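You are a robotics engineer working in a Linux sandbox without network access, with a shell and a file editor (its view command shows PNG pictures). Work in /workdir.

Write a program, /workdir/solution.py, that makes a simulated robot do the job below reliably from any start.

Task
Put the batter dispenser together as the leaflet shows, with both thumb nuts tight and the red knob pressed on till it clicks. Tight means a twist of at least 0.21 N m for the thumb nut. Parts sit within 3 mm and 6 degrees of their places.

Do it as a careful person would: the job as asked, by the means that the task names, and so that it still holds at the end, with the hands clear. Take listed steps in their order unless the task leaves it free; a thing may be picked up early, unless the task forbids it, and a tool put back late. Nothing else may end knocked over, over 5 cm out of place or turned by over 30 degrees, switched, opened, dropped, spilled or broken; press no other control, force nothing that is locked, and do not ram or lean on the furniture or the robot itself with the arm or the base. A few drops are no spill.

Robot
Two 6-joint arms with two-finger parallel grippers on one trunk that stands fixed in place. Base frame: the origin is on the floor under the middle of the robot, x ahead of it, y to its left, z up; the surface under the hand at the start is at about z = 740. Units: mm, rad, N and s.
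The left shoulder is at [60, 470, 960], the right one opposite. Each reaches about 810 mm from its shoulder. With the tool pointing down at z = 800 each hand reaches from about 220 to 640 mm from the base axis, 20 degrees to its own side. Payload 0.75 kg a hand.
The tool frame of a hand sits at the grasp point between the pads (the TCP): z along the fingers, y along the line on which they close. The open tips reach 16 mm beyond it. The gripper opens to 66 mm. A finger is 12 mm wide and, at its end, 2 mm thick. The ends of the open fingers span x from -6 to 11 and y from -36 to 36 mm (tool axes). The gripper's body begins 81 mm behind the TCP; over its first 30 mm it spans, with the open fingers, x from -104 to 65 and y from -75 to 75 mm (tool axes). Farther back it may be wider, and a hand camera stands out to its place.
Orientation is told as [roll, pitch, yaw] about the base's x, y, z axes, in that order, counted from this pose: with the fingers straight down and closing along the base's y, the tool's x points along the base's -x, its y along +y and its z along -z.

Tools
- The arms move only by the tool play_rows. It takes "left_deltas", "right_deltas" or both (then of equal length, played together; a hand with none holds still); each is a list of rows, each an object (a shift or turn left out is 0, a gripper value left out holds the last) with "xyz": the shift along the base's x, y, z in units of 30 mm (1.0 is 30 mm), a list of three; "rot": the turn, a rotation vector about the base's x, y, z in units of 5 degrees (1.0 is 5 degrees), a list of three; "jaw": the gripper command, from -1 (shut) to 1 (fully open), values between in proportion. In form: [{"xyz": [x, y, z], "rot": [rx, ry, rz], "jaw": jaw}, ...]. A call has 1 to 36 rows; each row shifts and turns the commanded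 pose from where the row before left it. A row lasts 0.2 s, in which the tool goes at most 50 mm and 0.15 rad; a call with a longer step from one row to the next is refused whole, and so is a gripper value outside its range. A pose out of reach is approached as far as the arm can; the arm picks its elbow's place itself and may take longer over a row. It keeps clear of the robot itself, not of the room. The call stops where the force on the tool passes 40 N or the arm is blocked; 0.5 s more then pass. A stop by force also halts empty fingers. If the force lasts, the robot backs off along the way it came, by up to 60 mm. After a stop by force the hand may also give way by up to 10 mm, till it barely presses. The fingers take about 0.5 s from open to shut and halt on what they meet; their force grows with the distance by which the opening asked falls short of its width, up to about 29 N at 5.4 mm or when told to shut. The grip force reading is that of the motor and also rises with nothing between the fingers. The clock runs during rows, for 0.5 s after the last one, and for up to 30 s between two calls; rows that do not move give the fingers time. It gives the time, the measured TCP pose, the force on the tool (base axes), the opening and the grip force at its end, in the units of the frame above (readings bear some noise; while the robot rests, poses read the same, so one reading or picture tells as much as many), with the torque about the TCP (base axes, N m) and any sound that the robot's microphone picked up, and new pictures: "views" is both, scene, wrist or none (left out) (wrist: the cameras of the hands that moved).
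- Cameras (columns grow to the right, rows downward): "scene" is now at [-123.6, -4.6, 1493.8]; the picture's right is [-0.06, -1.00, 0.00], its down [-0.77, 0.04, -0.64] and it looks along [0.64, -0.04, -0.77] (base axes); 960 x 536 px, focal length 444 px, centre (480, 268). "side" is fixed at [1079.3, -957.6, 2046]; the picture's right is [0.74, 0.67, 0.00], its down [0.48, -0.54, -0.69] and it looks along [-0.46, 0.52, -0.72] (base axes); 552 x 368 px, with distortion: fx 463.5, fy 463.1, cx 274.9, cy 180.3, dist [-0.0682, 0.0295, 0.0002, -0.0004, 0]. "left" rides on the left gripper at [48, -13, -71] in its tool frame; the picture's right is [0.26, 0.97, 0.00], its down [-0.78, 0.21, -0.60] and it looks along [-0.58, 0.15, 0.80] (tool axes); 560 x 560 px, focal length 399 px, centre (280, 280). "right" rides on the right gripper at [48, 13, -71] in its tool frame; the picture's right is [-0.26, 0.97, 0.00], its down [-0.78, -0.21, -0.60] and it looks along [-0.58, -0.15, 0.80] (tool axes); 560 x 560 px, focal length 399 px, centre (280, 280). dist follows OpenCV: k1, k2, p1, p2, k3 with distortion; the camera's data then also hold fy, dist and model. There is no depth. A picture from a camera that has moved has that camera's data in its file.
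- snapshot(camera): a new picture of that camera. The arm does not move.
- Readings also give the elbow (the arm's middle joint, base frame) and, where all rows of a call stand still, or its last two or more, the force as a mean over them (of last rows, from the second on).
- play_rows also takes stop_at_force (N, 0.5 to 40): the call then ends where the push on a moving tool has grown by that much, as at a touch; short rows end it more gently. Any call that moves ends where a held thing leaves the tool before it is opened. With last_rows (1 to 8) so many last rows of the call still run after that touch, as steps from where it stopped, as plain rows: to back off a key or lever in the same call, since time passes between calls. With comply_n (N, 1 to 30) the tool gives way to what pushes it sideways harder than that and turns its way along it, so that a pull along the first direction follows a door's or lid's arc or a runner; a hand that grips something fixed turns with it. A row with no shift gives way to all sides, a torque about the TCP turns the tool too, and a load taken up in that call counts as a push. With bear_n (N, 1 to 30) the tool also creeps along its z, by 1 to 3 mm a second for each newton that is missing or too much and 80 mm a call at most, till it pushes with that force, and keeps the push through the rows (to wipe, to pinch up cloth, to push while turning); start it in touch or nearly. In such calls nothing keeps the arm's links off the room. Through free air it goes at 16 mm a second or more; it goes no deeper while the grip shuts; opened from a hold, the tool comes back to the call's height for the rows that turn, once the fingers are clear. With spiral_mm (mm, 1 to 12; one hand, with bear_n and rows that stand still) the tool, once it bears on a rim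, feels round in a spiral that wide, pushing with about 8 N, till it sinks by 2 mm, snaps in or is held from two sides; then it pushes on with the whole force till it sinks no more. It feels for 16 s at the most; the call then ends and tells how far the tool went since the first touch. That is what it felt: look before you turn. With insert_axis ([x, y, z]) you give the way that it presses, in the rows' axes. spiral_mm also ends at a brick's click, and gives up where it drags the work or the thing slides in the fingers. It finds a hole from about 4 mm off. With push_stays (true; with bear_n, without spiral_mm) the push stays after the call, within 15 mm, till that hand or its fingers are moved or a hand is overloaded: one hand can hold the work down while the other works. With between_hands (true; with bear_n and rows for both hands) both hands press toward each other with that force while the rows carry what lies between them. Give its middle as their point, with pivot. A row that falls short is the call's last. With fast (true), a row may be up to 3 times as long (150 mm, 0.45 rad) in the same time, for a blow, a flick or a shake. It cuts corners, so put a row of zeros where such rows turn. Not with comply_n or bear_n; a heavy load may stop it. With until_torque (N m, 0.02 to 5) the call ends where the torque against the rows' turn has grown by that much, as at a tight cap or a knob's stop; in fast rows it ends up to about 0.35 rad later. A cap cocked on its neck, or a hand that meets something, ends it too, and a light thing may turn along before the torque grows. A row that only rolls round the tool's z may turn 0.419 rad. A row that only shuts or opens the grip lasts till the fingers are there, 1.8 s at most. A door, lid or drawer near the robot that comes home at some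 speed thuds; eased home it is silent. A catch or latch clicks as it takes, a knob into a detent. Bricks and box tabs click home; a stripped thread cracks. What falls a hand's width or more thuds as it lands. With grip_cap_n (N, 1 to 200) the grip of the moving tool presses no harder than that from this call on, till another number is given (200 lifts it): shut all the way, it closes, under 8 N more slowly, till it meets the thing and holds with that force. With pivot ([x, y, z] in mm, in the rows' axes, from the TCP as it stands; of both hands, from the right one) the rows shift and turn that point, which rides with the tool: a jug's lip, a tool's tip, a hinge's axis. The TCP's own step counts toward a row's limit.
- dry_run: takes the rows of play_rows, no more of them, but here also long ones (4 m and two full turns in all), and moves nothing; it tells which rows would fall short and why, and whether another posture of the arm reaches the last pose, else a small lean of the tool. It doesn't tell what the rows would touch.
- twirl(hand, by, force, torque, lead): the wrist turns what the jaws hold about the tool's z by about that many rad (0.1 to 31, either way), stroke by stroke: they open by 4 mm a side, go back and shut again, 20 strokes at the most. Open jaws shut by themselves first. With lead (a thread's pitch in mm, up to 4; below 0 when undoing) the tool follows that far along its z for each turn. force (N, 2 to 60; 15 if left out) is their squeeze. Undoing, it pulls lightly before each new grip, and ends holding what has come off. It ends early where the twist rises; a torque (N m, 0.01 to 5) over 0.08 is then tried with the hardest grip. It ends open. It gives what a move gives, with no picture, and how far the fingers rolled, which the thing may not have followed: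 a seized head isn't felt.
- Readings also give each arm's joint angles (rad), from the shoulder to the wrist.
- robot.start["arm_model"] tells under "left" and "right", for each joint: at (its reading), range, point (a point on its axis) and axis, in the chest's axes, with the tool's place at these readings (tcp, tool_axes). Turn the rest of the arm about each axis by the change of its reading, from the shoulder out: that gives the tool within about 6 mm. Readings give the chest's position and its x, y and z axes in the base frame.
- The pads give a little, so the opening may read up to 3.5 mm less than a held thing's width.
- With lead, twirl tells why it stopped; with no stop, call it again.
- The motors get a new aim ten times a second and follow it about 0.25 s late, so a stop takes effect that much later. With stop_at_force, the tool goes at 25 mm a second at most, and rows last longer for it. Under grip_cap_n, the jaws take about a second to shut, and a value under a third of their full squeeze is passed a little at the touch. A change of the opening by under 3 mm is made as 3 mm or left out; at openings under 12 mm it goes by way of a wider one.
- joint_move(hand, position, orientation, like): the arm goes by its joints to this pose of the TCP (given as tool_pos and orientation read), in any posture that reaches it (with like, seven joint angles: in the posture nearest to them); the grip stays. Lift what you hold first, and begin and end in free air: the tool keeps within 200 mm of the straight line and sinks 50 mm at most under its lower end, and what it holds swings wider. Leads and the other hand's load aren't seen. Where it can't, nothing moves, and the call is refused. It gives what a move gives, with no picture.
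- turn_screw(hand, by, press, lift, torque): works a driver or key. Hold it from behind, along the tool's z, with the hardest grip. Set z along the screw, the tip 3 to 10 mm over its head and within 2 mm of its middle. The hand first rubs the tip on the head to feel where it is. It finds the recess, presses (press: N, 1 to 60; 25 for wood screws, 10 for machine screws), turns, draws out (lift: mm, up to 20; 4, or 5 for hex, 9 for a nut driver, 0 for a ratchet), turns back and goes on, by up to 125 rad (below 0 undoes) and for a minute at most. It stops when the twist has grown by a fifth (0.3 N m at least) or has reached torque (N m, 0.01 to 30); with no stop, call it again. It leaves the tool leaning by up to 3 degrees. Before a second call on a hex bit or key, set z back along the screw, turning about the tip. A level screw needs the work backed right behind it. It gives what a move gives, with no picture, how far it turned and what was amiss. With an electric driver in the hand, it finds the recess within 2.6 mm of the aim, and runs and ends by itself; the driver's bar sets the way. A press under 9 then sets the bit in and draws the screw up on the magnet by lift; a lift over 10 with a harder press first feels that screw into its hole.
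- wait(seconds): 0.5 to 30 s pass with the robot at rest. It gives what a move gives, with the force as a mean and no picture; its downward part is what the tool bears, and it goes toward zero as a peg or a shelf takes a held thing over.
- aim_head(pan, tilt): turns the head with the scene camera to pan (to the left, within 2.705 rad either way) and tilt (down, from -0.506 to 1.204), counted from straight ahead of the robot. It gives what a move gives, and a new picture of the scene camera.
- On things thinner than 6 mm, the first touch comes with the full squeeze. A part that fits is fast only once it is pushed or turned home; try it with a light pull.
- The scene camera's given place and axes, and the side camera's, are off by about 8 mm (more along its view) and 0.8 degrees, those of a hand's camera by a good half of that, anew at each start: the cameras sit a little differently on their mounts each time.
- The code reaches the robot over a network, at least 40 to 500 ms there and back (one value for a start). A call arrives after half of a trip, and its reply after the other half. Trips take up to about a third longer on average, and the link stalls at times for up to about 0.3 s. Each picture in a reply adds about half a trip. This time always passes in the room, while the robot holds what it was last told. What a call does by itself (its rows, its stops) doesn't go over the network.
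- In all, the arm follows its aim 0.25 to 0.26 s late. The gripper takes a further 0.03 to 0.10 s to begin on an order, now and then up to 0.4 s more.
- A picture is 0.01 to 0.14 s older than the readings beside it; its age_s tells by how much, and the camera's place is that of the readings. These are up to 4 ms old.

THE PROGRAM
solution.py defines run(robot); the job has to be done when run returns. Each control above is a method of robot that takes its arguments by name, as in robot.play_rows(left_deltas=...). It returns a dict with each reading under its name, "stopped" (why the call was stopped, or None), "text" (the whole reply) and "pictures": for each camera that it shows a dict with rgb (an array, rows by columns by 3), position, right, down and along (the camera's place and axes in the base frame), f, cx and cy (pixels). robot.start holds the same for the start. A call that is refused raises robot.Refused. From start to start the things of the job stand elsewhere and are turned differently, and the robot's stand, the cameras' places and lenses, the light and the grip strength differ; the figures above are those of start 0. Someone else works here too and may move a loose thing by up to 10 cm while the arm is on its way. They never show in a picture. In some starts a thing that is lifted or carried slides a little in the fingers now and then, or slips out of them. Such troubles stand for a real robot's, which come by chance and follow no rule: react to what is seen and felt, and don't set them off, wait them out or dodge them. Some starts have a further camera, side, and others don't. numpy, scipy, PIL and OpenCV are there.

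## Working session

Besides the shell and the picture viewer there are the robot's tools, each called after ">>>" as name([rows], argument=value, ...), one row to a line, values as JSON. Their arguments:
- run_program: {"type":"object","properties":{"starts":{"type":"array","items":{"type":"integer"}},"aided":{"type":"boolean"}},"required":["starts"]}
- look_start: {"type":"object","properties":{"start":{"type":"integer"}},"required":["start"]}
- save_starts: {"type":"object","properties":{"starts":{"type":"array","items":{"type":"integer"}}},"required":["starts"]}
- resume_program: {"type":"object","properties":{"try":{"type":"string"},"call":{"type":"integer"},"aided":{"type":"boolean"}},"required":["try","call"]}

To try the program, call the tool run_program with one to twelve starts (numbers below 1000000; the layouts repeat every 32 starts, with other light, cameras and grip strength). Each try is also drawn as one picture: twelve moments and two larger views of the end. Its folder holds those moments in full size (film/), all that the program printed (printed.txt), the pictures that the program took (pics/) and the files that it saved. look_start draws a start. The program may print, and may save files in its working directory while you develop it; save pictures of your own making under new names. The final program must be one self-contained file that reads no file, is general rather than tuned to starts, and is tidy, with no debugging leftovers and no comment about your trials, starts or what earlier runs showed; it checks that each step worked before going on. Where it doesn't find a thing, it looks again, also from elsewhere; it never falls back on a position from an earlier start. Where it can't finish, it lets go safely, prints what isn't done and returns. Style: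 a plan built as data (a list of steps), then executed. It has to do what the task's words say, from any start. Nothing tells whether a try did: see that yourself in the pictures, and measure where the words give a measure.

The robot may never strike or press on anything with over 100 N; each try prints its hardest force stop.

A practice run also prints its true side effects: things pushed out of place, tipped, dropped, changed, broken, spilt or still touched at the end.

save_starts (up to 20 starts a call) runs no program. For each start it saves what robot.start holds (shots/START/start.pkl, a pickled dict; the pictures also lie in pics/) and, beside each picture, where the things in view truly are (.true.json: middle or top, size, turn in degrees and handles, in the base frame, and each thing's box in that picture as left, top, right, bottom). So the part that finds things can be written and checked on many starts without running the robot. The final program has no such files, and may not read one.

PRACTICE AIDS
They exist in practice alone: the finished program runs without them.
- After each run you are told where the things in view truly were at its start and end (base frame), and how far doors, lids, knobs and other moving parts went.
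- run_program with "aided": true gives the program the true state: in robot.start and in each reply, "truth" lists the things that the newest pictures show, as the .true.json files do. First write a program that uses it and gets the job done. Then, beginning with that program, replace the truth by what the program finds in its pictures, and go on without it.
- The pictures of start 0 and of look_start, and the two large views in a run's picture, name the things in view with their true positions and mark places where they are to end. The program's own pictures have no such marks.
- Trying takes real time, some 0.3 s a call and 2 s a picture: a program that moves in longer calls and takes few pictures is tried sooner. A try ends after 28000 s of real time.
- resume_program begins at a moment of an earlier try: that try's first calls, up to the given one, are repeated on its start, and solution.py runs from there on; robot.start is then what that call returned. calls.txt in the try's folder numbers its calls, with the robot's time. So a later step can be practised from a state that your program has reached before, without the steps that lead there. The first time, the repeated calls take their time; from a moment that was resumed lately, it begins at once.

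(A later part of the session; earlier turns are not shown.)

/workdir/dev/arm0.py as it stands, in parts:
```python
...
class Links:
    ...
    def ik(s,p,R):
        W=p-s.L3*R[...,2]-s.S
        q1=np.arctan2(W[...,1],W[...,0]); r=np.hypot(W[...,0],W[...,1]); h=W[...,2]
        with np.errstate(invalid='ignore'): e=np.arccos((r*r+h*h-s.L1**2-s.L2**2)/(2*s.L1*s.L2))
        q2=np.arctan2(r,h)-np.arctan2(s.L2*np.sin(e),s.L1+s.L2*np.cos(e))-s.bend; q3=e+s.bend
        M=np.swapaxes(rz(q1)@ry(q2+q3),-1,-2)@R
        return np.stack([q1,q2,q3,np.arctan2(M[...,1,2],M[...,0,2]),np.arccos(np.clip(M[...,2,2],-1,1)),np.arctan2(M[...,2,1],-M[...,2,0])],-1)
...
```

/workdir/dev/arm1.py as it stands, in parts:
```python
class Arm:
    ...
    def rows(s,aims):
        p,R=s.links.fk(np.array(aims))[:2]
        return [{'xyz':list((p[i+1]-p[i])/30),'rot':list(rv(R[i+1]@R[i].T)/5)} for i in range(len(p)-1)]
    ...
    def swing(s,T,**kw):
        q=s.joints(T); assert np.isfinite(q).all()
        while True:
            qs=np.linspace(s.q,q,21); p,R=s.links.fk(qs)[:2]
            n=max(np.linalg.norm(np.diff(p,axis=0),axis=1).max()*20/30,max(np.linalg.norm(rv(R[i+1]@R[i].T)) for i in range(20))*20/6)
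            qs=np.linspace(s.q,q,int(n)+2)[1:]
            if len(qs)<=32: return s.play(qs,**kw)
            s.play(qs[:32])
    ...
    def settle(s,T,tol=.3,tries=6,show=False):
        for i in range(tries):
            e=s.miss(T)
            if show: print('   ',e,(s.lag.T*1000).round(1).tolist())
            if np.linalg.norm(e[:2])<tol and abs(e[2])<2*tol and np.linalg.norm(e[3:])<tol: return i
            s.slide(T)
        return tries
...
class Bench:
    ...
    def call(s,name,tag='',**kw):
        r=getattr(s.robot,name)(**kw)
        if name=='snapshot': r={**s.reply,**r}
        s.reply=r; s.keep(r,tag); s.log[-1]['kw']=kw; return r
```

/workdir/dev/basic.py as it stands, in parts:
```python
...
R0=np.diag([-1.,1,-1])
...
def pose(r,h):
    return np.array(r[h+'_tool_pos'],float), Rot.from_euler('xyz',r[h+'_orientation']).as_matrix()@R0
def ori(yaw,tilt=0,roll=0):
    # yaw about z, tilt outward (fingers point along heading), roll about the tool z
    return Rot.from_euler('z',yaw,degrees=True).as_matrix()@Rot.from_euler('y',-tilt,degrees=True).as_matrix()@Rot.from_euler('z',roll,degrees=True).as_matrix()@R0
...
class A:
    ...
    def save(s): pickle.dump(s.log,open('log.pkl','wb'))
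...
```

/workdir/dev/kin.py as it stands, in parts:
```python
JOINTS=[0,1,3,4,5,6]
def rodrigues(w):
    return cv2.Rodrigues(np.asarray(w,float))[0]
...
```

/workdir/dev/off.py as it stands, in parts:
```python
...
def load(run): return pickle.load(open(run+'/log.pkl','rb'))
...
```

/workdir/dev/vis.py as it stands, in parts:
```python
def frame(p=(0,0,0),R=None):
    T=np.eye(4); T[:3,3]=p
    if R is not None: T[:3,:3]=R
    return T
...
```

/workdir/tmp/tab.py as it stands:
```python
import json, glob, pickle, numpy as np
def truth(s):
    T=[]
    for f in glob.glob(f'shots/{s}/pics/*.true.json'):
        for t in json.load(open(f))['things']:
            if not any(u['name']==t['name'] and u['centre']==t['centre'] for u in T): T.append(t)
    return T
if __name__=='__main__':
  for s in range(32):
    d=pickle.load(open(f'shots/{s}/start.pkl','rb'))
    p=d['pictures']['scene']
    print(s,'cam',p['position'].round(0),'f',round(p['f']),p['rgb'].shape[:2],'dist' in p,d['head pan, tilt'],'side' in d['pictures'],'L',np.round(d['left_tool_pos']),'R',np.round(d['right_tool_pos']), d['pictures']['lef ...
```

```bash
cd /workdir && cat > tmp/j2.py <<'E'
exec(open('dev/off.py').read()); exec(open('dev/arm0.py').read())
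L=load('runs/008_start1')+load('runs/007_start1'); K=Links(L[0],'right')
Q=np.array([K.ik(*pose(r,'right')) for r in L]); J=np.array([r['right_joint angles'] for r in L])[:,JOINTS]
print(((Q-J)*1000).mean(0),((Q-J)*1000).std(0))
st=np.linspace(.0006,.004,40000)
for j in range(6):
    for X in(Q,):
        s=np.array([abs(np.exp(2j*np.pi*X[:,j]/t).mean()) for t in st]); i=s.argmax(); print(j,st[i]*1000,s[i], s[np.argmin(abs(st-2*np.pi/4096))])
print((np.array([r['left_tool_pos'] for r in L[:30]])))
print((np.array([r['chest position'] for r in L[:10]])))
E
python3 tmp/j2.py; cat dev/e1.py; head -60 runs/004_start1/printed.txt | cut -c1-200
```

```text
[ 0.1  -0.34  1.01 -0.03 -1.5   1.02] [0.67 0.83 1.05 0.99 1.2  1.22]
0 3.4270856771419282 0.2356696742058418 0.1246172881045163
1 0.6517662941573539 0.1673960196665825 0.03249718443568932
2 2.541958548963724 0.16748207615597033 0.05367968006524418
3 2.683487087177179 0.17968992806682035 0.08810822006596875
4 0.658566464161604 0.186704241169818 0.04646133081836661
5 1.2731318282957074 0.15498470053576452 0.06577227133750355
[[ 287.9   16.8 1045.4]
 [ 287.7   16.6 1045.2]
 [ 287.7   16.6 1045.2]
 [ 287.7   16.6 1045.1]
 [ 287.7   16.7 1045. ]
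 [ 287.7   16.7 1045. ]
 [ 287.7   16.7 1045. ]
 [ 287.7   16.7 1044.9]
 [ 287.7   16.7 1044.9]
 [ 287.7   16.7 1044.9]
 [ 287.7   16.7 1044.9]
 [ 287.7   16.7 1044.9]
 [ 287.7   16.7 1044.9]
 [ 287.7   16.7 1044.9]
 [ 287.8   16.7 1044.9]
 [ 287.8   16.7 1044.9]
 [ 287.8   16.7 1044.9]
 [ 287.8   16.7 1044.9]
 [ 287.8   16.7 1044.9]
 [ 287.8   16.7 1044.9]
 [ 287.8   16.7 1044.9]
 [ 287.8   16.8 1044.9]
 [ 287.8   16.8 1044.9]
 [ 287.8   16.8 1044.9]
 [ 287.8   16.8 1044.9]
 [ 287.8   16.8 1044.9]
 [ 287.8   16.8 1045. ]
 [ 287.8   16.8 1045. ]
 [ 287.9   16.8 1045. ]
 [ 287.9   16.8 1045. ]]
[[  0.1  -0.  960.1]
 [  0.1  -0.  960.1]
 [  0.1  -0.  960.1]
 [  0.1  -0.  960.1]
 [  0.1  -0.  960.1]
 [  0.1  -0.  960.1]
 [  0.1  -0.  960.1]
 [  0.1  -0.  960.1]
 [  0.1  -0.  960.1]
 [  0.1  -0.  960.1]]
def run(robot):
    print(os.getcwd(), os.cpu_count(), [m for m in dir(robot) if m[0]!='_'])
    a=A(robot)
    h='right'
    P=np.array([400,-200,950.]); R=ori(30)
    a.go(h,P,R)
    for ax in range(3):
        for d in [1,2,3,4,5,6,4,2,0,-2,-4,-6,0]:
            e=np.zeros(3); e[ax]=d
            a.go(h,P+e,R,pause=0)
    r=robot.wait(seconds=2); print(pose(r,h)[0]-P)
    r=robot.wait(seconds=5); print(pose(r,h)[0]-P)
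    r=robot.dry_run(right_deltas=a.rows(h,[500,50,950],R,100)); print(r)
    a.go(h,[500,50,950],R); print(a.r['text'])
    a.go(h,P,R)
    a.go(h,P,R)
    a.save()
/workdir/runs/004_start1 2 ['Refused', 'start']
right [ 400. -200.  950.] err [-2.3 -1.4 -0.2] [ 0.16 -0.04  0.02] None [-4.8, -4.2, 1.2] 66.0
right [ 401. -200.  950.] err [-3.2 -1.3 -0.5] [ 0.16 -0.04  0.02] None [-5.7, -4.9, -0.2] 66.0
right [ 402. -200.  950.] err [-3.9 -1.4 -1. ] [0.1  0.06 0.08] None [-8.5, -5.9, -1.8] 66.0
right [ 403. -200.  950.] err [-3.5 -0.7  0.2] [ 0.16 -0.04  0.08] None [-7.9, -6.2, -3.3] 66.0
right [ 404. -200.  950.] err [-3.4 -1.5  0.5] [ 0.16 -0.04  0.08] None [-9.1, -5.8, -2.1] 66.0
right [ 405. -200.  950.] err [-2.7 -0.8  0.4] [ 0.21 -0.14  0.08] None [-8.1, -5.1, -2.0] 66.0
right [ 406. -200.  950.] err [-3.3 -0.5  0.1] [ 0.16 -0.04  0.08] None [-9.0, -6.1, -1.6] 66.0
right [ 404. -200.  950.] err [-1.2 -0.5  0.1] [ 0.16 -0.04  0.08] None [-3.5, -1.5, -0.8] 66.0
right [ 402. -200.  950.] err [ 0.6 -0.7 -0.1] [ 0.16 -0.04  0.02] None [5.2, 4.4, 2.1] 66.0
right [ 400. -200.  950.] err [ 1.3 -1.6 -2.5] [ 0.01  0.21 -0.03] None [8.2, 5.3, 1.5] 66.0
right [ 398. -200.  950.] err [ 1.2 -0.7 -3.9] [-0.2   0.35  0.02] None [9.0, 5.6, 1.1] 66.0
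right [ 396. -200.  950.] err [ 0.8 -1.1 -6. ] [-0.34  0.6  -0.03] None [10.1, 7.4, 0.2] 66.0
right [ 394. -200.  950.] err [ 1.6 -0.8 -5.8] [-0.34  0.6  -0.03] None [9.6, 7.3, 0.3] 66.0
right [ 400. -200.  950.] err [-4.  -0.6 -4.6] [-0.26  0.45  0.08] None [-4.2, -3.2, -3.6] 66.0
right [ 400. -199.  950.] err [-3.5 -1.4 -4.1] [-0.2   0.35  0.08] None [-5.0, -4.4, -2.3] 66.0
right [ 400. -198.  950.] err [-2.9 -2.1 -3.2] [-0.17  0.3   0.08] None [-5.7, -4.3, -3.4] 66.0
right [ 400. -197.  950.] err [-2.7 -3.  -2.8] [-0.17  0.3   0.08] None [-5.1, -4.3, -3.9] 66.0
right [ 400. -196.  950.] err [-2.3 -3.2 -1.4] [0.04 0.16 0.02] None [-6.5, -5.6, -3.1] 66.0
right [ 400. -195.  950.] err [-1.4 -3.4 -0.4] [ 0.16 -0.04  0.02] None [-8.1, -7.2, -2.7] 66.0
right [ 400. -194.  950.] err [-1.1 -2.7  0.3] [ 0.19 -0.09  0.02] None [-8.3, -7.5, -2.2] 66.0
right [ 400. -196.  950.] err [-1.1 -0.7  0.4] [ 0.19 -0.09  0.02] None [-5.8, -4.5, -0.7] 66.0
right [ 400. -198.  950.] err [-1.   1.3  0.4] [ 0.21 -0.14  0.08] None [1.4, 1.0, -0.1] 66.0
right [ 400. -200.  950.] err [-0.7  1.  -0.6] [-0.01  0.13  0.08] None [5.3, 5.4, 1.5] 66.0
right [ 400. -202.  950.] err [-0.9  1.3 -2.6] [-0.14  0.25  0.08] None [7.4, 6.7, 1.2] 66.0
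right [ 400. -204.  950.] err [-0.9  0.6 -4.7] [-0.26  0.45  0.14] None [8.1, 7.1, 1.4] 66.0
right [ 400. -206.  950.] err [-0.9  0.6 -5.3] [-0.34  0.6   0.08] None [10.2, 8.2, 0.8] 66.0
right [ 400. -200.  950.] err [-2.3 -3.6 -5.1] [-0.29  0.5   0.02] None [-2.4, -2.4, -3.9] 66.0
right [ 400. -200.  951.] err [-2.  -3.4 -5.3] [-0.29  0.5   0.02] None [-2.7, -3.5, -3.5] 66.0
right [ 400. -200.  952.] err [-2.1 -3.1 -5.9] [-0.29  0.5   0.02] None [-3.3, -3.6, -4.3] 66.0
right [ 400. -200.  953.] err [-1.9 -3.2 -5.3] [-0.34  0.6   0.02] None [-3.2, -2.3, -3.9] 66.0
right [ 400. -200.  954.] err [-1.5 -2.8 -5.6] [-0.29  0.5   0.02] None [-3.6, -3.4, -5.0] 66.0
right [ 400. -200.  955.] err [-1.5 -2.7 -6.1] [-0.34  0.6   0.02] None [-3.4, -2.8, -4.3] 66.0
right [ 400. -200.  956.] err [-1.1 -2.5 -5.3] [-0.29  0.5   0.02] None [-3.8, -3.4, -3.8] 66.0
right [ 400. -200.  954.] err [-0.7 -2.2 -3.1] [-0.26  0.45  0.02] None [3.2, 2.0, -0.1] 66.0
right [ 400. -200.  952.] err [ 0.3 -1.3 -1.2] [-0.06  0.1   0.02] None [6.3, 4.6, 2.3] 66.0
right [ 400. -200.  950.] err [ 0.6 -0.8  0.2] [ 0.16 -0.04  0.02] None [5.3, 4.3, 2.7] 66.0
right [ 400. -200.  948.] err [ 0.  -0.6  0.7] [ 0.16 -0.04  0.02] None [5.2, 4.3, 2.7] 66.0
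right [ 400. -200.  946.] err [ 0.2 -0.7  1.8] [ 0.24 -0.19  0.02] None [3.8, 2.2, 2.5] 66.0
right [ 400. -200.  944.] err [-0.1 -0.9  2.2] [ 0.21 -0.14  0.02] None [2.8, 1.5, 3.0] 66.0
right [ 400. -200.  950.] err [-1.8 -2.2 -3.8] [-0.14  0.25  0.02] None [-1.7, -2.1, -3.0] 66.0
[-1.7 -2.  -3.3]
[-1.5 -1.7 -2.4]
{'stopped': None, 'text': 'right hand would fall short: row 2, 3 (row 2: the arm is stretched; short by 22.0 mm and 0.0 rad; no clear posture reaches the last pose from here)', 'right hand would fall 
right [500.  50. 950.] err [ -42.2 -105.7   -2.1] [-0.16  0.04  0.19] None [-8.9, -9.3, -1.5] 66.0
time: 43.5
left_tool_pos: [287.9, 16.8, 1045.0]
left_orientation: [0.014, 0.009, -0.005]
left_force: [0.5, -1.1, 0.9]
left_wrist_torque: [0.06, -0.02, 0.02]
left_gripper_width: 66.0
left_finger_force: 0.0
left_joint angles: [1.103, 0.604, 0.0, 0.726, 0.003, 1.829, 1.1]
left_elbow: [159.1, 273.9, 1172.7]
right_tool_pos: [457.8, -55.7, 947.9]
right_orientation: [-0.002, 0.002, 0.527]
right_force: [-8.9, -9.3, -1.5]
right_wrist_torque: [0.2, -0.13, 0.02]
right_gripper_width: 66.0
right_finger_force: 0.1
```

```bash
cd /workdir && cat > dev/e5.py <<'E'
def run(robot):
    b=Bench(robot); a=b.arms['right']
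    T=frame([420,-60,960],ori(50,20)); a.swing(T); a.settle(T,tries=2)
    def go(d,n=1,pause=0):
        aims=np.linspace(a.aim,a.aim+d,n+1); a.aim=aims[-1]
        b.call('play_rows',right_deltas=a.rows(aims)+[{}]*pause)
    for j,st in enumerate([1,3,2,1,1,1]):
        e=np.eye(6)[j]*st/1000
        for k in range(8): go(e)
        for k in range(16): go(-e)
        go(16*e); go(-16*e); go(16*e,8); go(-16*e,8); go(8*e,4)
    b.save()
E
cat dev/basic.py dev/kin.py dev/vis.py dev/arm0.py dev/arm1.py dev/e5.py > solution.py
cat > tmp/j3.py <<'E'
exec(open('dev/off.py').read()); exec(open('dev/arm0.py').read())
import sys
L=load(sys.argv[1]); K=Links(L[0],'right')
p,R=pose(L[0],'right'); q=K.ik(p,R); A=[];Q=[]
for i,r in enumerate(L[1:],1):
    for w in r['kw'].get('right_deltas',[]):
        p=p+30*np.array(w.get('xyz',[0,0,0])); R=rodrigues(np.radians(5*np.array(w.get('rot',[0,0,0]))))@R
    A.append(K.ik(p,R)); Q.append(K.ik(*pose(r,'right')))
A=np.array(A)*1000;Q=np.array(Q)*1000
n=len(A)-6*29
f=lambda a:' '.join(f'{x:5.1f}' for x in a)
for j in range(6):
    s=slice(n+29*j,n+29*j+29); o=n+29*j-1
    print('joint',j+1); print('aim',f(A[s,j]-A[o,j])); 
    for k in range(6): print(' q%d'%(k+1),f(Q[s,k]-Q[o,k])) if k==j or np.ptp(Q[s,k])>1.6 else 0
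E
```

```text
(no output)
```

>>> run_program(starts=[1])

```text
start 1: the program ran to its end; ended at 167 s after 177 calls; force stops 0; side effects: none; picture: runs/009_start1/film.png
truly, at the start (base frame, mm): dispenser base middle [423.0, -20.0, 759.0], turned -88.0 degrees; drip catcher middle [309.0, 282.0, 758.0], turned 113.0 degrees; square post middle [530.0, -195.0, 829.0], turned -90.0 degrees; square post middle [530.0, -270.0, 829.0], turned -90.0 degrees; batter funnel middle [505.0, 185.0, 800.0], turned -90.0 degrees; valve rod middle [435.0, -270.0, 815.0], turned -90.0 degrees; coil spring middle [456.0, -226.0, 763.0], turned -14.0 degrees; portion ring middle [540.0, -151.0, 757.0], turned -80.0 degrees; bridge bar middle [311.0, -28.0, 754.0], turned -92.0 degrees; thumb nut middle [255.0, -57.0, 748.0], turned -75.0 degrees; thumb nut middle [335.0, 147.0, 756.0], turned 78.0 degrees; lift knob middle [254.0, -176.0, 751.0], turned 4.0 degrees
truly, at the end (base frame, mm): dispenser base middle [423.0, -20.0, 759.0], turned -88.0 degrees; drip catcher middle [309.0, 282.0, 758.0], turned 113.0 degrees; square post middle [530.0, -195.0, 829.0], turned -90.0 degrees; square post middle [530.0, -270.0, 829.0], turned -90.0 degrees; batter funnel middle [505.0, 185.0, 800.0], turned -90.0 degrees; valve rod middle [435.0, -270.0, 815.0], turned -90.0 degrees; coil spring middle [456.0, -226.0, 763.0], turned -14.0 degrees; portion ring middle [540.0, -151.0, 757.0], turned -80.0 degrees; bridge bar middle [311.0, -28.0, 754.0], turned -92.0 degrees; thumb nut middle [255.0, -57.0, 748.0], turned -75.0 degrees; thumb nut middle [335.0, 147.0, 756.0], turned 78.0 degrees; lift knob middle [254.0, -176.0, 751.0], turned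 4.0 degrees; batter dispenser leaflet middle [691.0, -25.0, 873.0], turned -90.0 degrees
```

```bash
cd /workdir && python3 tmp/j3.py runs/009_start1
```

```text
joint 1
aim   1.0   2.0   3.0   4.0   5.0   6.0   7.0   8.0   7.0   6.0   5.0   4.0   3.0   2.0   1.0   0.0  -1.0  -2.0  -3.0  -4.0  -5.0  -6.0  -7.0  -8.0   8.0  -8.0   8.0  -8.0   0.0
 q1  -0.5  -0.5  -0.6   1.6   1.8   3.7   3.7   5.7   6.1   6.0   6.0   6.0   6.0   5.0   5.0   4.1   3.5   2.9   2.7  -0.3  -0.6  -1.3  -3.4  -4.4   6.5  -4.0   5.8  -4.2  -1.4
 q2  -0.2  -0.3  -0.8  -1.8  -0.9  -1.2  -1.4  -1.1  -0.5  -0.9  -1.0  -1.0  -1.1  -1.7  -1.8  -1.7  -2.1  -2.2  -2.0  -1.4  -2.7  -3.0  -2.7  -2.7  -3.3  -3.1  -4.9  -4.2  -3.3
 q3   1.7   1.5   2.4   3.0   0.4   0.7   0.3  -0.8  -2.5  -2.0  -2.4  -2.4  -2.7  -1.4  -1.7  -2.7  -1.7  -1.9  -2.5  -3.5  -1.2  -0.7  -2.0  -1.9  -1.7  -2.1   0.4  -1.7  -4.1
 q4   1.8   1.8   3.4   2.2   2.0   2.9   2.9   0.1  -0.1   0.8   0.8   0.8   0.8   3.2   3.2   2.3   0.6   0.8   0.9   1.3   1.5   1.8   1.5   3.0   2.6  -1.5   0.8   0.5   0.1
 q5  -1.4  -1.1  -0.5  -0.1   3.5   1.6   2.2   2.9   4.0   2.9   3.5   3.5   3.8   2.2   2.5   4.4   3.8   4.1   4.5   5.0   2.0   1.8   2.7   2.7   3.0   6.1   3.5   5.9   7.4
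 q6  -2.4  -2.4  -7.1  -6.2  -5.9  -5.5  -5.5  -0.3   0.2  -2.3  -2.3  -2.3  -2.3  -6.4  -6.4  -3.9  -1.7  -2.4  -2.6  -3.7  -4.1  -4.9  -6.8  -5.7  -1.8  -3.8   0.3  -4.2   2.5
joint 2
aim   3.0   6.0   9.0  12.0  15.0  18.0  21.0  24.0  21.0  18.0  15.0  12.0   9.0   6.0   3.0   0.0  -3.0  -6.0  -9.0 -12.0 -15.0 -18.0 -21.0 -24.0  24.0 -24.0  24.0 -24.0   0.0
 q1   0.2   1.1   0.7   0.4   1.1   1.3   0.7   4.1   4.0   4.0   3.1   3.1   2.8   3.2   2.5   2.4   3.6   3.5   2.9   2.6   4.0   3.2   3.4   2.5   2.9   2.7   2.6   2.4   2.7
 q2   0.1   0.1  -0.6  -0.3   1.8   1.9   3.2   5.6   5.5   6.1   6.1   5.4   6.2   6.3   5.9   6.1   5.4   4.7   4.2   2.1   1.4   1.2  -1.6  -7.2  13.6  -7.2  11.1  -4.2  -4.8
 q3  -0.1  -1.5  -0.1   0.3  -0.6   0.7   0.7   1.9   3.7   2.9   3.1   4.7   2.8   1.9   2.2   1.6   2.1   2.8   0.1   1.2  -1.6  -1.9  -2.4  -2.6  -2.6  -3.0  -1.0  -1.7  -1.4
 q4   1.1  -1.2   0.2   0.4  -0.7  -0.8  -0.5  -6.6  -6.6  -6.7  -2.2  -0.6   0.2  -0.7  -0.7  -0.7  -2.4   1.2   2.6   3.3   0.1   0.3   0.3   2.4   0.2   4.0   2.0  -3.5  -1.7
 q5   0.1   4.4   0.7  -1.9  -1.2  -2.6  -5.9  -6.6  -6.3  -1.1   0.8  -2.1   3.0   3.8   0.8   1.3   2.4   0.6   3.7  -2.1   0.2   3.8   2.0   2.9  -0.9   0.3  -3.0   1.9   0.1
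 q6  -3.3  -4.9  -6.0  -6.4  -3.3  -3.1  -3.8   2.5   2.4   2.5   0.2  -1.5  -1.3  -1.4  -3.9  -4.1  -2.1  -4.0  -5.2  -6.8  -2.9  -3.7  -3.5  -6.3  -4.0  -7.8  -9.0  -0.6  -0.3
joint 3
aim   2.0   4.0   6.0   8.0  10.0  12.0  14.0  16.0  14.0  12.0  10.0   8.0   6.0   4.0   2.0   0.0  -2.0  -4.0  -6.0  -8.0 -10.0 -12.0 -14.0 -16.0  16.0 -16.0  16.0 -16.0   0.0
 q2  -0.2  -0.2  -0.6   0.6   0.5   0.2   1.1   0.7   0.4   1.4   1.9   1.5   1.5   1.3   1.3   1.2   1.3   2.3   0.9   0.2   0.9   2.1   1.2   1.7   0.7   0.9   2.2   2.3   2.1
 q3   0.4   0.6   3.5   1.1   2.0   3.5   3.9   6.2   7.4   6.0   5.0   5.9   5.9   5.8   5.8   4.0   4.2   2.4   4.4  -2.7  -4.1 -11.1  -9.9 -10.9   4.0  -8.7   9.3  -5.4  -1.8
 q4  -0.1   0.4   0.6   0.9   1.0   1.0   1.1   3.6   3.4   4.5   4.5  -2.1  -2.1  -1.3  -1.3  -1.4  -1.5  -1.5  -1.4  -1.8  -1.8  -1.5  -1.4  -1.4   1.4   3.5   0.8  -1.5   0.8
 q5  -0.1  -0.4  -4.9   2.3   1.5   0.3   1.0  -0.9  -1.7   5.8   8.2   3.6   3.6  -3.1  -3.1   0.7   0.4   1.3  -1.3   2.4   3.2   6.0   3.6   4.3   2.3  -1.1  -2.4   0.1  -5.3
 q6   0.2  -1.1  -1.6  -0.2  -0.4  -0.4  -0.8  -2.5  -1.8  -2.7  -2.7  -0.2  -0.2  -1.9  -1.9  -1.8  -1.4  -1.5  -1.5  -0.4  -0.2  -1.0  -1.1  -1.1  -1.7  -3.9  -2.8  -0.9   0.6
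joint 4
aim   1.0   2.0   3.0   4.0   5.0   6.0   7.0   8.0   7.0   6.0   5.0   4.0   3.0   2.0   1.0   0.0  -1.0  -2.0  -3.0  -4.0  -5.0  -6.0  -7.0  -8.0   8.0  -8.0   8.0  -8.0   0.0
 q2   0.0  -0.4   0.5  -0.5  -0.5   0.4   0.5   0.2   0.2   0.2   0.3   0.3   0.4   0.4   0.0  -0.0  -0.0   0.2   0.2   1.5   1.5   1.5   1.6   1.6   0.4  -0.4   0.0   0.8  -0.4
 q3   0.3   1.3   0.1   2.0   2.0   0.2   0.5   0.8   0.8   0.8   1.1   1.0   1.3   1.3   2.5   2.2   2.2   1.8   1.8   0.2   0.5   0.5   0.7   0.7   3.2   3.5   3.4   2.4   5.2
 q4   0.1   0.1   0.1  -0.4  -0.4   3.3   3.3   3.2   3.2   3.2   3.3   5.9   5.9   5.9   5.7   5.6   5.6   5.7   6.2   0.9   1.1   1.1   1.1   1.1   2.7  -7.8   7.4  -2.7  -0.2
 q5  -0.3  -0.9   1.4   0.5   0.5   1.4   1.1   1.0   1.0   1.0   0.7   0.7   0.4   0.4   2.7   3.0   3.0   3.1   3.1   4.3   4.0   4.0   3.7   3.7   0.5   1.7   3.8   3.7   0.2
 q6  -0.3  -0.3  -0.3   1.1   1.1   1.2   1.2   1.4   1.4   1.4   1.4  -0.8  -0.8  -0.8 -10.7 -10.7 -10.7 -10.9 -12.2 -11.0 -11.3 -11.3 -11.3 -11.3  -5.2   0.4 -10.5  -8.9  -7.7
joint 5
aim   1.0   2.0   3.0   4.0   5.0   6.0   7.0   8.0   7.0   6.0   5.0   4.0   3.0   2.0   1.0   0.0  -1.0  -2.0  -3.0  -4.0  -5.0  -6.0  -7.0  -8.0   8.0  -8.0   8.0  -8.0   0.0
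 q2   0.1   0.1   1.4   0.9   1.0   0.5   0.8   0.8   0.6   0.6   1.8   0.5   0.5   0.7   1.4   0.1   0.2   0.2   1.3   0.0   0.2   1.5   1.6   1.3   0.7   2.0   0.1   0.9   0.5
 q3   0.2   0.2  -2.1  -1.3  -1.0  -0.2  -0.6  -0.6  -0.2  -0.2  -2.7  -0.4  -0.4  -1.1  -3.4  -0.9  -0.7  -0.7  -2.5  -0.1  -0.7  -2.7  -2.5  -2.1  -0.7  -4.0  -0.0  -1.7  -1.3
 q4   0.0   2.7   2.6   2.6   2.6   2.6   0.3   0.3   0.2   0.2   0.1  -0.9  -0.9  -0.9  -0.1  -0.1  -0.1  -0.1  -0.2  -0.1  -0.1   0.0   0.0   0.1   2.1   0.0   1.4   1.5   1.6
 q5  -0.3  -0.2   2.7   2.4   2.1   1.8   3.8   3.8   3.6   3.6   6.9   6.9   6.9   7.4   4.0   0.8   0.5   0.5   3.3   0.0   0.5  -1.8  -2.1  -2.2   8.0   1.0   4.9   4.9   2.8
 q6  -0.0  -2.2  -2.1  -2.1  -2.1  -2.1  -1.1  -1.1  -0.9  -0.9  -0.9   1.9   1.9   2.0   0.2   0.2   0.2   0.2   0.4   0.3   0.2   0.1   0.1  -0.0  -1.2   0.0   0.9   0.8   0.7
joint 6
aim   1.0   2.0   3.0   4.0   5.0   6.0   7.0   8.0   7.0   6.0   5.0   4.0   3.0   2.0   1.0  -0.0  -1.0  -2.0  -3.0  -4.0  -5.0  -6.0  -7.0  -8.0   8.0  -8.0   8.0  -8.0   0.0
 q1   0.0   0.2   0.2   0.2   0.2   1.0   1.0   1.0   1.0   1.1   1.1   1.1   1.1   0.1   0.1   0.1   0.1   0.1   0.3   0.1   0.7  -0.2  -0.1  -0.1  -0.6   0.1  -0.3  -0.2  -0.2
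 q2   0.1  -0.2  -0.2  -0.1  -0.1  -0.5  -0.5  -0.6  -0.6  -0.6  -0.6  -0.6  -0.7  -0.9  -0.8  -0.8  -0.8  -0.8  -1.0  -0.4  -0.7  -0.5  -0.7  -0.7   0.3   0.4   0.6   0.3   0.3
 q3   0.2   0.6   0.6   0.8   0.8   1.2   1.2   1.0   1.0   1.0   1.0   1.0   0.8   2.1   2.3   2.3   2.3   2.3   2.7   1.0   1.5   1.5   1.9   1.9  -0.3  -0.5  -1.1  -0.6  -0.3
 q4   0.0  -0.1  -0.1  -0.1  -0.1   0.7   0.7   0.6   0.6   0.2   0.2   0.2   0.2  -4.8  -4.8  -4.8  -4.8  -4.8  -4.9   4.3   2.1  -1.7  -1.8  -1.8   0.5  -4.1   1.5   0.0   0.0
 q5  -0.3  -0.4  -0.4  -0.7  -0.7  -0.7  -0.7  -0.4  -0.4  -0.4  -0.4  -0.4  -0.1  -1.3  -1.6  -1.6  -1.6  -1.6  -1.8  -0.5  -0.7  -1.0  -1.2  -1.2   2.0   2.0   2.5   2.3   2.0
 q6  -0.0   0.2   0.2   0.2   0.2   6.2   6.2   6.2   6.2   7.5   7.5   7.5   7.5   8.2   8.2   8.2   8.2   8.2   8.4  -6.8  -3.3  -5.9  -5.7  -5.7   3.8   6.0   3.6  -0.2  -0.2
```

```bash
cd /workdir && cat > tmp/j4.py <<'E'
exec(open('dev/off.py').read()); exec(open('dev/arm0.py').read())
import sys
L=load(sys.argv[1]); K=Links(L[0],'right')
p,R=pose(L[0],'right'); out=[]
for i,r in enumerate(L[1:],1):
    for w in r['kw'].get('right_deltas',[]):
        p=p+30*np.array(w.get('xyz',[0,0,0])); R=rodrigues(np.radians(5*np.array(w.get('rot',[0,0,0]))))@R
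    out.append((p,Rot.from_matrix(R@R0).as_euler('xyz')*1000,r['right_tool_pos'],np.array(r['right_orientation'])*1000,np.array(r['right_joint angles'])[JOINTS]*1000,r['right_force']))
np.set_printoptions(precision=1)
for o in out[-29:]+out[-58:-29]: print(*o)
E
python3 tmp/j4.py runs/009_start1
```

```text
[421.3 -57.6 970.1] [  -2.2 -363.1  867.9] [420.6, -59.2, 964.6] [   2. -358.  871.] [ 846.  440. 1312.   12. 1033.  -30.] [1.9, 2.7, 1.1]
[421.3 -57.6 970.1] [  -1.8 -363.1  866.8] [420.5, -59.2, 964.6] [   2. -358.  871.] [ 846.  440. 1312.   12. 1033.  -30.] [2.7, 3.8, 1.0]
[421.3 -57.6 970.1] [  -1.4 -363.1  865.8] [420.5, -59.2, 964.6] [   2. -358.  871.] [ 846.  440. 1312.   12. 1031.  -30.] [2.5, 2.4, 1.0]
[421.3 -57.6 970.1] [  -1.1 -363.1  864.7] [420.5, -59.2, 964.5] [   2. -358.  871.] [ 846.  440. 1312.   12. 1031.  -30.] [1.7, 3.5, 0.8]
[421.3 -57.6 970.1] [  -0.7 -363.1  863.6] [420.5, -59.2, 964.5] [   2. -358.  871.] [ 846.  440. 1312.   12. 1031.  -30.] [2.6, 2.8, 1.3]
[421.3 -57.6 970.1] [  -0.3 -363.1  862.6] [420.0, -58.9, 964.6] [   5. -358.  865.] [ 846.  440. 1312.   12. 1031.  -24.] [-1.1, -0.3, -0.3]
[421.3 -57.6 970.1] [   0.1 -363.1  861.5] [420.0, -58.9, 964.6] [   5. -358.  865.] [ 846.  440. 1312.   12. 1031.  -24.] [-1.0, -1.5, -1.2]
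[421.3 -57.6 970.1] [   0.5 -363.1  860.4] [420.0, -58.9, 964.7] [   5. -358.  865.] [ 846.  440. 1312.   14. 1031.  -24.] [-0.8, -0.9, -0.9]
[421.3 -57.6 970.1] [   0.1 -363.1  861.5] [420.0, -58.9, 964.7] [   5. -358.  865.] [ 846.  440. 1312.   14. 1031.  -24.] [-1.5, -1.1, -0.7]
[421.3 -57.6 970.1] [  -0.3 -363.1  862.6] [420.0, -58.9, 964.7] [   5. -358.  864.] [ 846.  440. 1312.   14. 1033.  -24.] [-1.6, -0.7, -0.5]
[421.3 -57.6 970.1] [  -0.7 -363.1  863.6] [420.0, -58.9, 964.7] [   5. -358.  864.] [ 846.  440. 1312.   14. 1033.  -24.] [-0.1, -0.6, -1.8]
[421.3 -57.6 970.1] [  -1.1 -363.1  864.7] [420.0, -58.9, 964.7] [   5. -358.  864.] [ 846.  440. 1312.   14. 1033.  -24.] [-0.3, -0.2, -0.4]
[421.3 -57.6 970.1] [  -1.4 -363.1  865.8] [420.0, -58.9, 964.8] [   5. -358.  864.] [ 846.  440. 1312.   14. 1033.  -24.] [-0.2, -0.5, -1.0]
[421.3 -57.6 970.1] [  -1.8 -363.1  866.8] [421.0, -59.9, 964.5] [   0. -358.  865.] [ 846.  440. 1312.    7. 1033.  -23.] [2.5, 2.4, 0.9]
[421.3 -57.6 970.1] [  -2.2 -363.1  867.9] [421.0, -59.9, 964.4] [   0. -358.  865.] [ 846.  440. 1312.    7. 1033.  -23.] [2.1, 2.4, 0.7]
[421.3 -57.6 970.1] [  -2.6 -363.1  869. ] [421.0, -59.9, 964.4] [   0. -358.  865.] [ 846.  440. 1312.    7. 1033.  -23.] [1.4, 2.4, 0.3]
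[421.3 -57.6 970.1] [  -3.  -363.1  870. ] [421.0, -59.9, 964.4] [   0. -358.  865.] [ 846.  440. 1312.    7. 1033.  -23.] [1.8, 2.2, 0.8]
[421.3 -57.6 970.1] [  -3.3 -363.1  871.1] [421.0, -59.9, 964.4] [   0. -358.  865.] [ 846.  440. 1312.    7. 1031.  -23.] [1.2, 1.4, 0.6]
[421.3 -57.6 970.1] [  -3.7 -363.1  872.2] [420.9, -59.9, 964.4] [   0. -358.  865.] [ 846.  440. 1312.    7. 1031.  -23.] [1.4, 0.8, 0.5]
[421.3 -57.6 970.1] [  -4.1 -363.1  873.3] [419.9, -58.8, 964.6] [   4. -358.  876.] [ 846.  440. 1312.   16. 1031.  -37.] [-1.1, -0.6, -0.9]
[421.3 -57.6 970.1] [  -4.5 -363.1  874.3] [419.9, -58.9, 964.6] [   3. -358.  874.] [ 846.  440. 1312.   16. 1033.  -37.] [-2.1, -0.5, -1.0]
[421.3 -57.6 970.1] [  -4.9 -363.1  875.4] [420.8, -59.6, 964.5] [  -2. -358.  878.] [ 846.  440. 1312.   10. 1033.  -37.] [1.1, 0.9, 1.0]
[421.3 -57.6 970.1] [  -5.2 -363.1  876.5] [420.7, -59.6, 964.5] [  -2. -358.  878.] [ 846.  440. 1312.   10. 1031.  -37.] [1.4, 1.4, 1.2]
[421.3 -57.6 970.1] [  -5.6 -363.1  877.5] [420.7, -59.6, 964.5] [  -2. -358.  878.] [ 846.  440. 1314.   10. 1031.  -37.] [1.0, 2.1, 0.7]
[421.3 -57.6 970.1] [   0.5 -363.1  860.4] [420.6, -59.6, 964.5] [   4. -356.  866.] [ 846.  440. 1312.   10. 1033.  -26.] [-3.0, -4.4, -2.2]
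[421.3 -57.6 970.1] [  -5.6 -363.1  877.5] [420.9, -59.8, 964.5] [   0. -356.  867.] [ 846.  440. 1312.    9. 1033.  -26.] [0.0, -0.4, 0.9]
[421.3 -57.6 970.1] [   0.5 -363.1  860.4] [420.4, -59.3, 964.6] [   5. -356.  866.] [ 846.  440. 1312.   12. 1033.  -26.] [0.6, -0.5, -1.3]
[421.3 -57.6 970.1] [  -5.6 -363.1  877.5] [420.5, -59.5, 964.6] [   2. -356.  871.] [ 846.  440. 1312.   12. 1033.  -30.] [1.5, 1.9, 1.4]
[421.3 -57.6 970.1] [  -2.6 -363.1  869. ] [420.5, -59.5, 964.5] [   2. -356.  871.] [ 846.  440. 1314.   12. 1033.  -30.] [0.8, 1.3, 0.9]
[421.2 -57.7 970. ] [  -2.6 -362.1  869. ] [420.8, -59.1, 964.6] [   0. -360.  873.] [ 846.  440. 1311.   12. 1031.  -31.] [0.8, 0.1, 0.5]
[421.  -57.9 970. ] [  -2.5 -361.1  869. ] [420.8, -59.1, 964.6] [   2. -360.  873.] [ 846.  440. 1312.   12. 1031.  -31.] [2.8, 4.2, 1.7]
[420.9 -58.  969.9] [  -2.5 -360.1  869. ] [420.8, -59.1, 964.5] [   2. -358.  873.] [ 846.  440. 1312.   12. 1031.  -31.] [3.3, 3.3, 0.3]
[420.8 -58.1 969.8] [  -2.5 -359.1  869. ] [420.7, -59.2, 964.5] [   2. -358.  873.] [ 846.  440. 1312.   12. 1031.  -31.] [2.9, 3.3, 1.0]
[420.7 -58.3 969.8] [  -2.5 -358.1  869. ] [420.7, -59.2, 964.4] [   2. -358.  873.] [ 846.  440. 1312.   12. 1031.  -31.] [2.7, 2.2, 0.5]
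[420.5 -58.4 969.7] [  -2.5 -357.1  869. ] [420.6, -59.3, 964.4] [   2. -358.  873.] [ 846.  440. 1312.   12. 1031.  -31.] [4.4, 4.1, 2.1]
[420.4 -58.6 969.6] [  -2.4 -356.1  869. ] [420.4, -59.5, 964.2] [   0. -356.  874.] [ 846.  440. 1312.   12. 1033.  -31.] [-1.2, -1.4, -0.5]
[420.3 -58.7 969.6] [  -2.4 -355.1  869. ] [420.4, -59.5, 964.2] [   0. -356.  874.] [ 846.  440. 1312.   10. 1033.  -31.] [-0.7, 0.1, -1.0]
[420.4 -58.6 969.6] [  -2.4 -356.1  869. ] [420.3, -59.5, 964.2] [   0. -356.  874.] [ 846.  440. 1312.   10. 1033.  -31.] [0.0, -1.8, -0.6]
[420.5 -58.4 969.7] [  -2.5 -357.1  869. ] [420.3, -59.5, 964.2] [   0. -356.  874.] [ 846.  440. 1312.   10. 1035.  -31.] [-0.4, -0.9, -1.2]
[420.7 -58.3 969.8] [  -2.5 -358.1  869. ] [420.3, -59.5, 964.2] [   0. -354.  874.] [ 846.  440. 1312.   10. 1035.  -31.] [0.4, -0.7, -0.4]
[420.8 -58.1 969.8] [  -2.5 -359.1  869. ] [419.9, -59.9, 964.1] [   0. -353.  872.] [ 846.  440. 1312.   10. 1037.  -31.] [-4.6, -5.4, -2.5]
[420.9 -58.  969.9] [  -2.5 -360.1  869. ] [419.9, -59.9, 964.1] [   0. -353.  872.] [ 846.  440. 1312.   10. 1038.  -31.] [-1.3, -2.3, -2.0]
[421.  -57.9 970. ] [  -2.5 -361.1  869. ] [419.9, -59.8, 964.2] [   0. -353.  872.] [ 846.  440. 1312.   10. 1038.  -31.] [-5.7, -7.0, -2.5]
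[421.2 -57.7 970. ] [  -2.6 -362.1  869. ] [420.8, -59.0, 964.9] [   0. -358.  873.] [ 846.  440. 1312.   10. 1031.  -31.] [1.4, 2.6, 2.1]
[421.3 -57.6 970.1] [  -2.6 -363.1  869. ] [420.8, -59.0, 964.9] [   0. -360.  873.] [ 846.  440. 1312.   10. 1031.  -31.] [1.2, 2.4, 1.2]
[421.4 -57.4 970.2] [  -2.6 -364.1  869. ] [420.8, -59.0, 964.8] [   0. -360.  873.] [ 846.  440. 1312.   10. 1031.  -31.] [1.4, 1.9, 0.7]
[421.5 -57.3 970.3] [  -2.6 -365.1  869. ] [420.8, -59.0, 964.8] [   0. -360.  873.] [ 846.  440. 1312.   10. 1031.  -31.] [0.2, 1.4, 1.6]
[421.7 -57.2 970.3] [  -2.6 -366.1  869. ] [420.7, -59.0, 964.7] [   0. -358.  873.] [ 846.  440. 1312.   10. 1031.  -31.] [0.9, 1.4, 0.9]
[421.8 -57.  970.4] [  -2.7 -367.1  869. ] [420.7, -59.0, 964.7] [   0. -360.  873.] [ 846.  440. 1312.   10. 1031.  -31.] [-2.1, -2.8, -1.2]
[421.9 -56.9 970.5] [  -2.7 -368.1  869. ] [420.8, -59.0, 964.8] [   0. -360.  873.] [ 846.  440. 1312.   10. 1031.  -31.] [-4.3, -4.1, -1.5]
[422.  -56.7 970.5] [  -2.7 -369.1  869. ] [421.4, -58.3, 965.0] [   0. -363.  873.] [ 846.  440. 1312.   12. 1026.  -31.] [3.1, 2.7, 2.1]
[422.2 -56.6 970.6] [  -2.7 -370.1  869. ] [421.4, -58.3, 964.9] [   0. -363.  873.] [ 846.  440. 1312.   12. 1026.  -31.] [1.8, 3.2, 2.3]
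[422.3 -56.5 970.7] [  -2.8 -371.1  869. ] [421.4, -58.4, 964.9] [   0. -363.  873.] [ 846.  440. 1312.   12. 1026.  -31.] [1.2, 2.6, 1.5]
[420.3 -58.7 969.6] [  -2.4 -355.1  869. ] [419.7, -59.9, 964.0] [   2. -352.  873.] [ 846.  440. 1312.   12. 1037.  -31.] [-1.6, -2.3, -2.2]
[422.3 -56.5 970.7] [  -2.8 -371.1  869. ] [421.3, -58.5, 965.0] [   0. -361.  873.] [ 846.  440. 1312.   10. 1028.  -30.] [1.2, 0.7, 0.3]
[420.3 -58.7 969.6] [  -2.4 -355.1  869. ] [420.1, -59.7, 964.3] [   2. -355.  871.] [ 846.  440. 1312.   12. 1037.  -30.] [3.3, 2.9, 1.9]
[422.3 -56.5 970.7] [  -2.8 -371.1  869. ] [420.4, -59.4, 964.5] [   2. -356.  871.] [ 846.  440. 1312.   12. 1035.  -30.] [-2.1, -2.8, -1.3]
[421.3 -57.6 970.1] [  -2.6 -363.1  869. ] [420.6, -59.2, 964.7] [   2. -358.  871.] [ 846.  440. 1312.   12. 1033.  -30.] [2.0, 2.5, 1.0]
```

```bash
cd /workdir && cat > tmp/tab4.py <<'E'
import sys; sys.path.insert(0,'tmp')
from tab import *
for s in range(32):
    T=truth(s); g=lambda n:[t for t in T if t['name']==n]
    b=g('dispenser base')[0]; c=np.array(b['centre'][:2]); a=np.radians(b['yaw']); u=78*np.array([np.cos(a),np.sin(a)])
    p=sorted(g('square post'),key=lambda t:-t['centre'][1]); d=np.array(p[0]['centre'][:2])-[530,-195] if len(p)==2 else np.array([np.nan]*2)
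    r=lambda x:(int(np.hypot(x[0]-60,x[1]-470)),int(np.hypot(x[0]-60,x[1]+470)))
    f=g('batter funnel')[0]; bar=g('bridge bar')
    print(s,'d',d,'base',c,b['yaw'],b['tilt'],'nom',c-d,'| L,R: ctr',r(c),'s1',r(c+u),'s2',r(c-u),'| post',r(p[0]['centre']),'fun',r(f['centre']),'bar',bar and (bar[0]['centre'],bar[0]['yaw'],bar[0]['tilt']))
E
python3 tmp/tab4.py
```

```text
0 d [0. 0.] base [470. -31.] 127.0 0 nom [470. -31.] | L,R: ctr (647, 600) s1 (569, 618) s2 (725, 592) | post (814, 544) fun (528, 791) bar ([335.0, -17.0, 751.0], -90.0, 37)
1 d [0. 0.] base [423. -20.] -88.0 0 nom [423. -20.] | L,R: ctr (609, 578) s1 (675, 521) s2 (547, 639) | post (814, 544) fun (528, 791) bar ([311.0, -28.0, 754.0], -92.0, 0)
2 d [50.  0.] base [512. -32.] -17.0 0 nom [462. -32.] | L,R: ctr (675, 629) s1 (743, 670) s2 (609, 595) | post (844, 588) fun (571, 821) bar ([360.0, -25.0, 754.0], -90.0, 0)
3 d [50. 50.] base [504.  14.] -88.0 0 nom [454. -36.] | L,R: ctr (636, 656) s1 (696, 603) s2 (581, 714) | post (805, 613) fun (547, 861) bar ([360.0, 25.0, 754.0], -90.0, 0)
4 d [ 50. 100.] base [513.  50.] 9.0 0 nom [463. -50.] | L,R: ctr (617, 689) s1 (668, 751) s2 (572, 631) | post (767, 641) fun (528, 902) bar ([376.0, 73.0, 754.0], -89.0, 0)
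5 d [50.  0.] base [476. -35.] -87.0 0 nom [426. -35.] | L,R: ctr (654, 601) s1 (718, 551) s2 (593, 657) | post (844, 588) fun (571, 821) bar ([362.0, -17.0, 754.0], -90.0, 0)
6 d [-50. -50.] base [374. -72.] -87.0 0 nom [424. -22.] | L,R: ctr (626, 506) s1 (696, 451) s2 (558, 567) | post (829, 476) fun (517, 722) bar ([271.0, -65.0, 754.0], -84.0, 0)
7 d [-50. 100.] base [390.  75.] -90.0 0 nom [440. -25.] | L,R: ctr (514, 637) s1 (576, 571) s2 (457, 705) | post (704, 563) fun (436, 852) bar ([278.0, 77.0, 754.0], -95.0, 0)
8 d [  0. -50.] base [432. -74.] -96.0 0 nom [432. -24.] | L,R: ctr (659, 543) s1 (720, 483) s2 (601, 607) | post (855, 521) fun (557, 751) bar ([310.0, -75.0, 754.0], -90.0, 0)
9 d [50.  0.] base [499. -45.] -171.0 0 nom [449. -45.] | L,R: ctr (676, 611) s1 (639, 549) s2 (720, 676) | post (844, 588) fun (571, 821) bar ([351.0, -22.0, 754.0], -92.0, 0)
10 d [ 50. -50.] base [495. -89.] 170.0 0 nom [445. -39.] | L,R: ctr (708, 578) s1 (652, 532) s2 (767, 630) | post (884, 566) fun (554, 756) bar ([355.0, -73.0, 754.0], -94.0, 0)
11 d [ 0. 50.] base [468.  25.] -84.0 0 nom [468. -25.] | L,R: ctr (603, 641) s1 (668, 589) s2 (543, 698) | post (774, 571) fun (503, 833) bar ([336.0, 32.0, 751.0], -90.0, 35)
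12 d [50.  0.] base [498. -37.] -88.0 0 nom [448. -37.] | L,R: ctr (669, 615) s1 (732, 565) s2 (611, 671) | post (844, 588) fun (508, 842) bar ([365.0, -19.0, 754.0], -89.0, 0)
13 d [50.  0.] base [488. -24.] -90.0 0 nom [438. -24.] | L,R: ctr (653, 618) s1 (714, 564) s2 (596, 676) | post (844, 588) fun (571, 821) bar ([364.0, -19.0, 754.0], -98.0, 0)
14 d [ 50. 100.] base [512.  87.] -138.0 0 nom [462. -13.] | L,R: ctr (592, 717) s1 (587, 640) s2 (607, 794) | post (767, 641) fun (514, 941) bar ([332.0, 68.0, 750.0], -90.0, 30)
15 d [ 0. 50.] base [461.  15.] 92.0 0 nom [461. -35.] | L,R: ctr (606, 629) s1 (548, 689) s2 (668, 573) | post (774, 571) fun (503, 833) bar ([296.0, 32.0, 754.0], -87.0, 0)
16 d [50.  0.] base [522. -57.] -26.0 0 nom [472. -57.] | L,R: ctr (700, 619) s1 (773, 653) s2 (629, 594) | post (844, 588) fun (571, 821) bar ([326.0, -27.0, 744.0], -91.0, 0)
17 d [50.  0.] base [556. -38.] 90.0 0 nom [506. -38.] | L,R: ctr (709, 657) s1 (656, 711) s2 (767, 609) | post (844, 588) fun (571, 821) bar ([358.0, -21.0, 754.0], -87.0, 0)
18 d [ 0. 50.] base [403.  22.] -88.0 0 nom [403. -28.] | L,R: ctr (564, 599) s1 (629, 539) s2 (502, 663) | post (774, 571) fun (503, 833) bar ([287.0, 20.0, 753.0], -81.0, 19)
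19 d [  0. -50.] base [432. -84.] -87.0 0 nom [432. -34.] | L,R: ctr (667, 536) s1 (735, 486) s2 (601, 592) | post (855, 521) fun (557, 751) bar ([283.0, -79.0, 752.0], -83.0, 19)
20 d [ 50. -50.] base [496. -69.] -90.0 0 nom [446. -19.] | L,R: ctr (693, 592) s1 (755, 542) s2 (634, 647) | post (884, 566) fun (597, 781) bar ([376.0, -73.0, 754.0], -74.0, 0)
21 d [  0. 150.] base [453. 119.] -85.0 0 nom [453. -31.] | L,R: ctr (526, 708) s1 (586, 649) s2 (473, 770) | post (697, 633) fun (465, 919) bar ([310.0, 132.0, 754.0], -92.0, 0)
22 d [ 0. 50.] base [413.  16.] -84.0 0 nom [413. -34.] | L,R: ctr (575, 600) s1 (642, 545) s2 (510, 660) | post (774, 571) fun (503, 833) bar ([292.0, 19.0, 754.0], -88.0, 0)
23 d [   0. -100.] base [ 436. -134.] -71.0 0 nom [436. -34.] | L,R: ctr (711, 504) s1 (787, 479) s2 (635, 539) | post (897, 501) fun (588, 711) bar ([303.0, -117.0, 754.0], -89.0, 0)
24 d [ 100. -100.] base [ 540. -125.] -89.0 0 nom [440. -25.] | L,R: ctr (764, 591) s1 (827, 550) s2 (704, 638) | post (954, 596) fun (632, 838) bar ([421.0, -118.0, 754.0], -97.0, 0)
25 d [ 0. 50.] base [440.  25.] -90.0 0 nom [440. -25.] | L,R: ctr (585, 624) s1 (646, 564) s2 (528, 687) | post (774, 571) fun (503, 833) bar ([335.0, 18.0, 752.0], -93.0, 27)
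26 d [-50.   0.] base [426. -27.] -98.0 0 nom [476. -27.] | L,R: ctr (617, 574) s1 (675, 509) s2 (564, 642) | post (786, 502) fun (487, 764) bar ([302.0, -21.0, 744.0], -81.0, 0)
27 d [0. 0.] base [473. -10.] -178.0 0 nom [473. -10.] | L,R: ctr (633, 618) s1 (587, 566) s2 (684, 674) | post (814, 544) fun (528, 791) bar ([324.0, -25.0, 754.0], -85.0, 0)
28 d [   0. -100.] base [ 415. -135.] 78.0 0 nom [415. -35.] | L,R: ctr (701, 488) s1 (646, 554) s2 (760, 426) | post (897, 501) fun (588, 711) bar ([310.0, -125.0, 754.0], -90.0, 0)
29 d [  0. -50.] base [440. -75.] -90.0 0 nom [440. -25.] | L,R: ctr (664, 548) s1 (729, 494) s2 (602, 606) | post (855, 521) fun (517, 763) bar ([343.0, -77.0, 749.0], -86.0, 27)
30 d [  0. -50.] base [458. -90.] -139.0 0 nom [458. -40.] | L,R: ctr (687, 550) s1 (698, 472) s2 (683, 628) | post (855, 521) fun (557, 751) bar ([310.0, -75.0, 754.0], -90.0, 0)
31 d [0. 0.] base [469. -27.] -84.0 0 nom [469. -27.] | L,R: ctr (643, 602) s1 (710, 554) s2 (580, 657) | post (814, 544) fun (479, 797) bar ([310.0, -25.0, 754.0], -90.0, 0)
```

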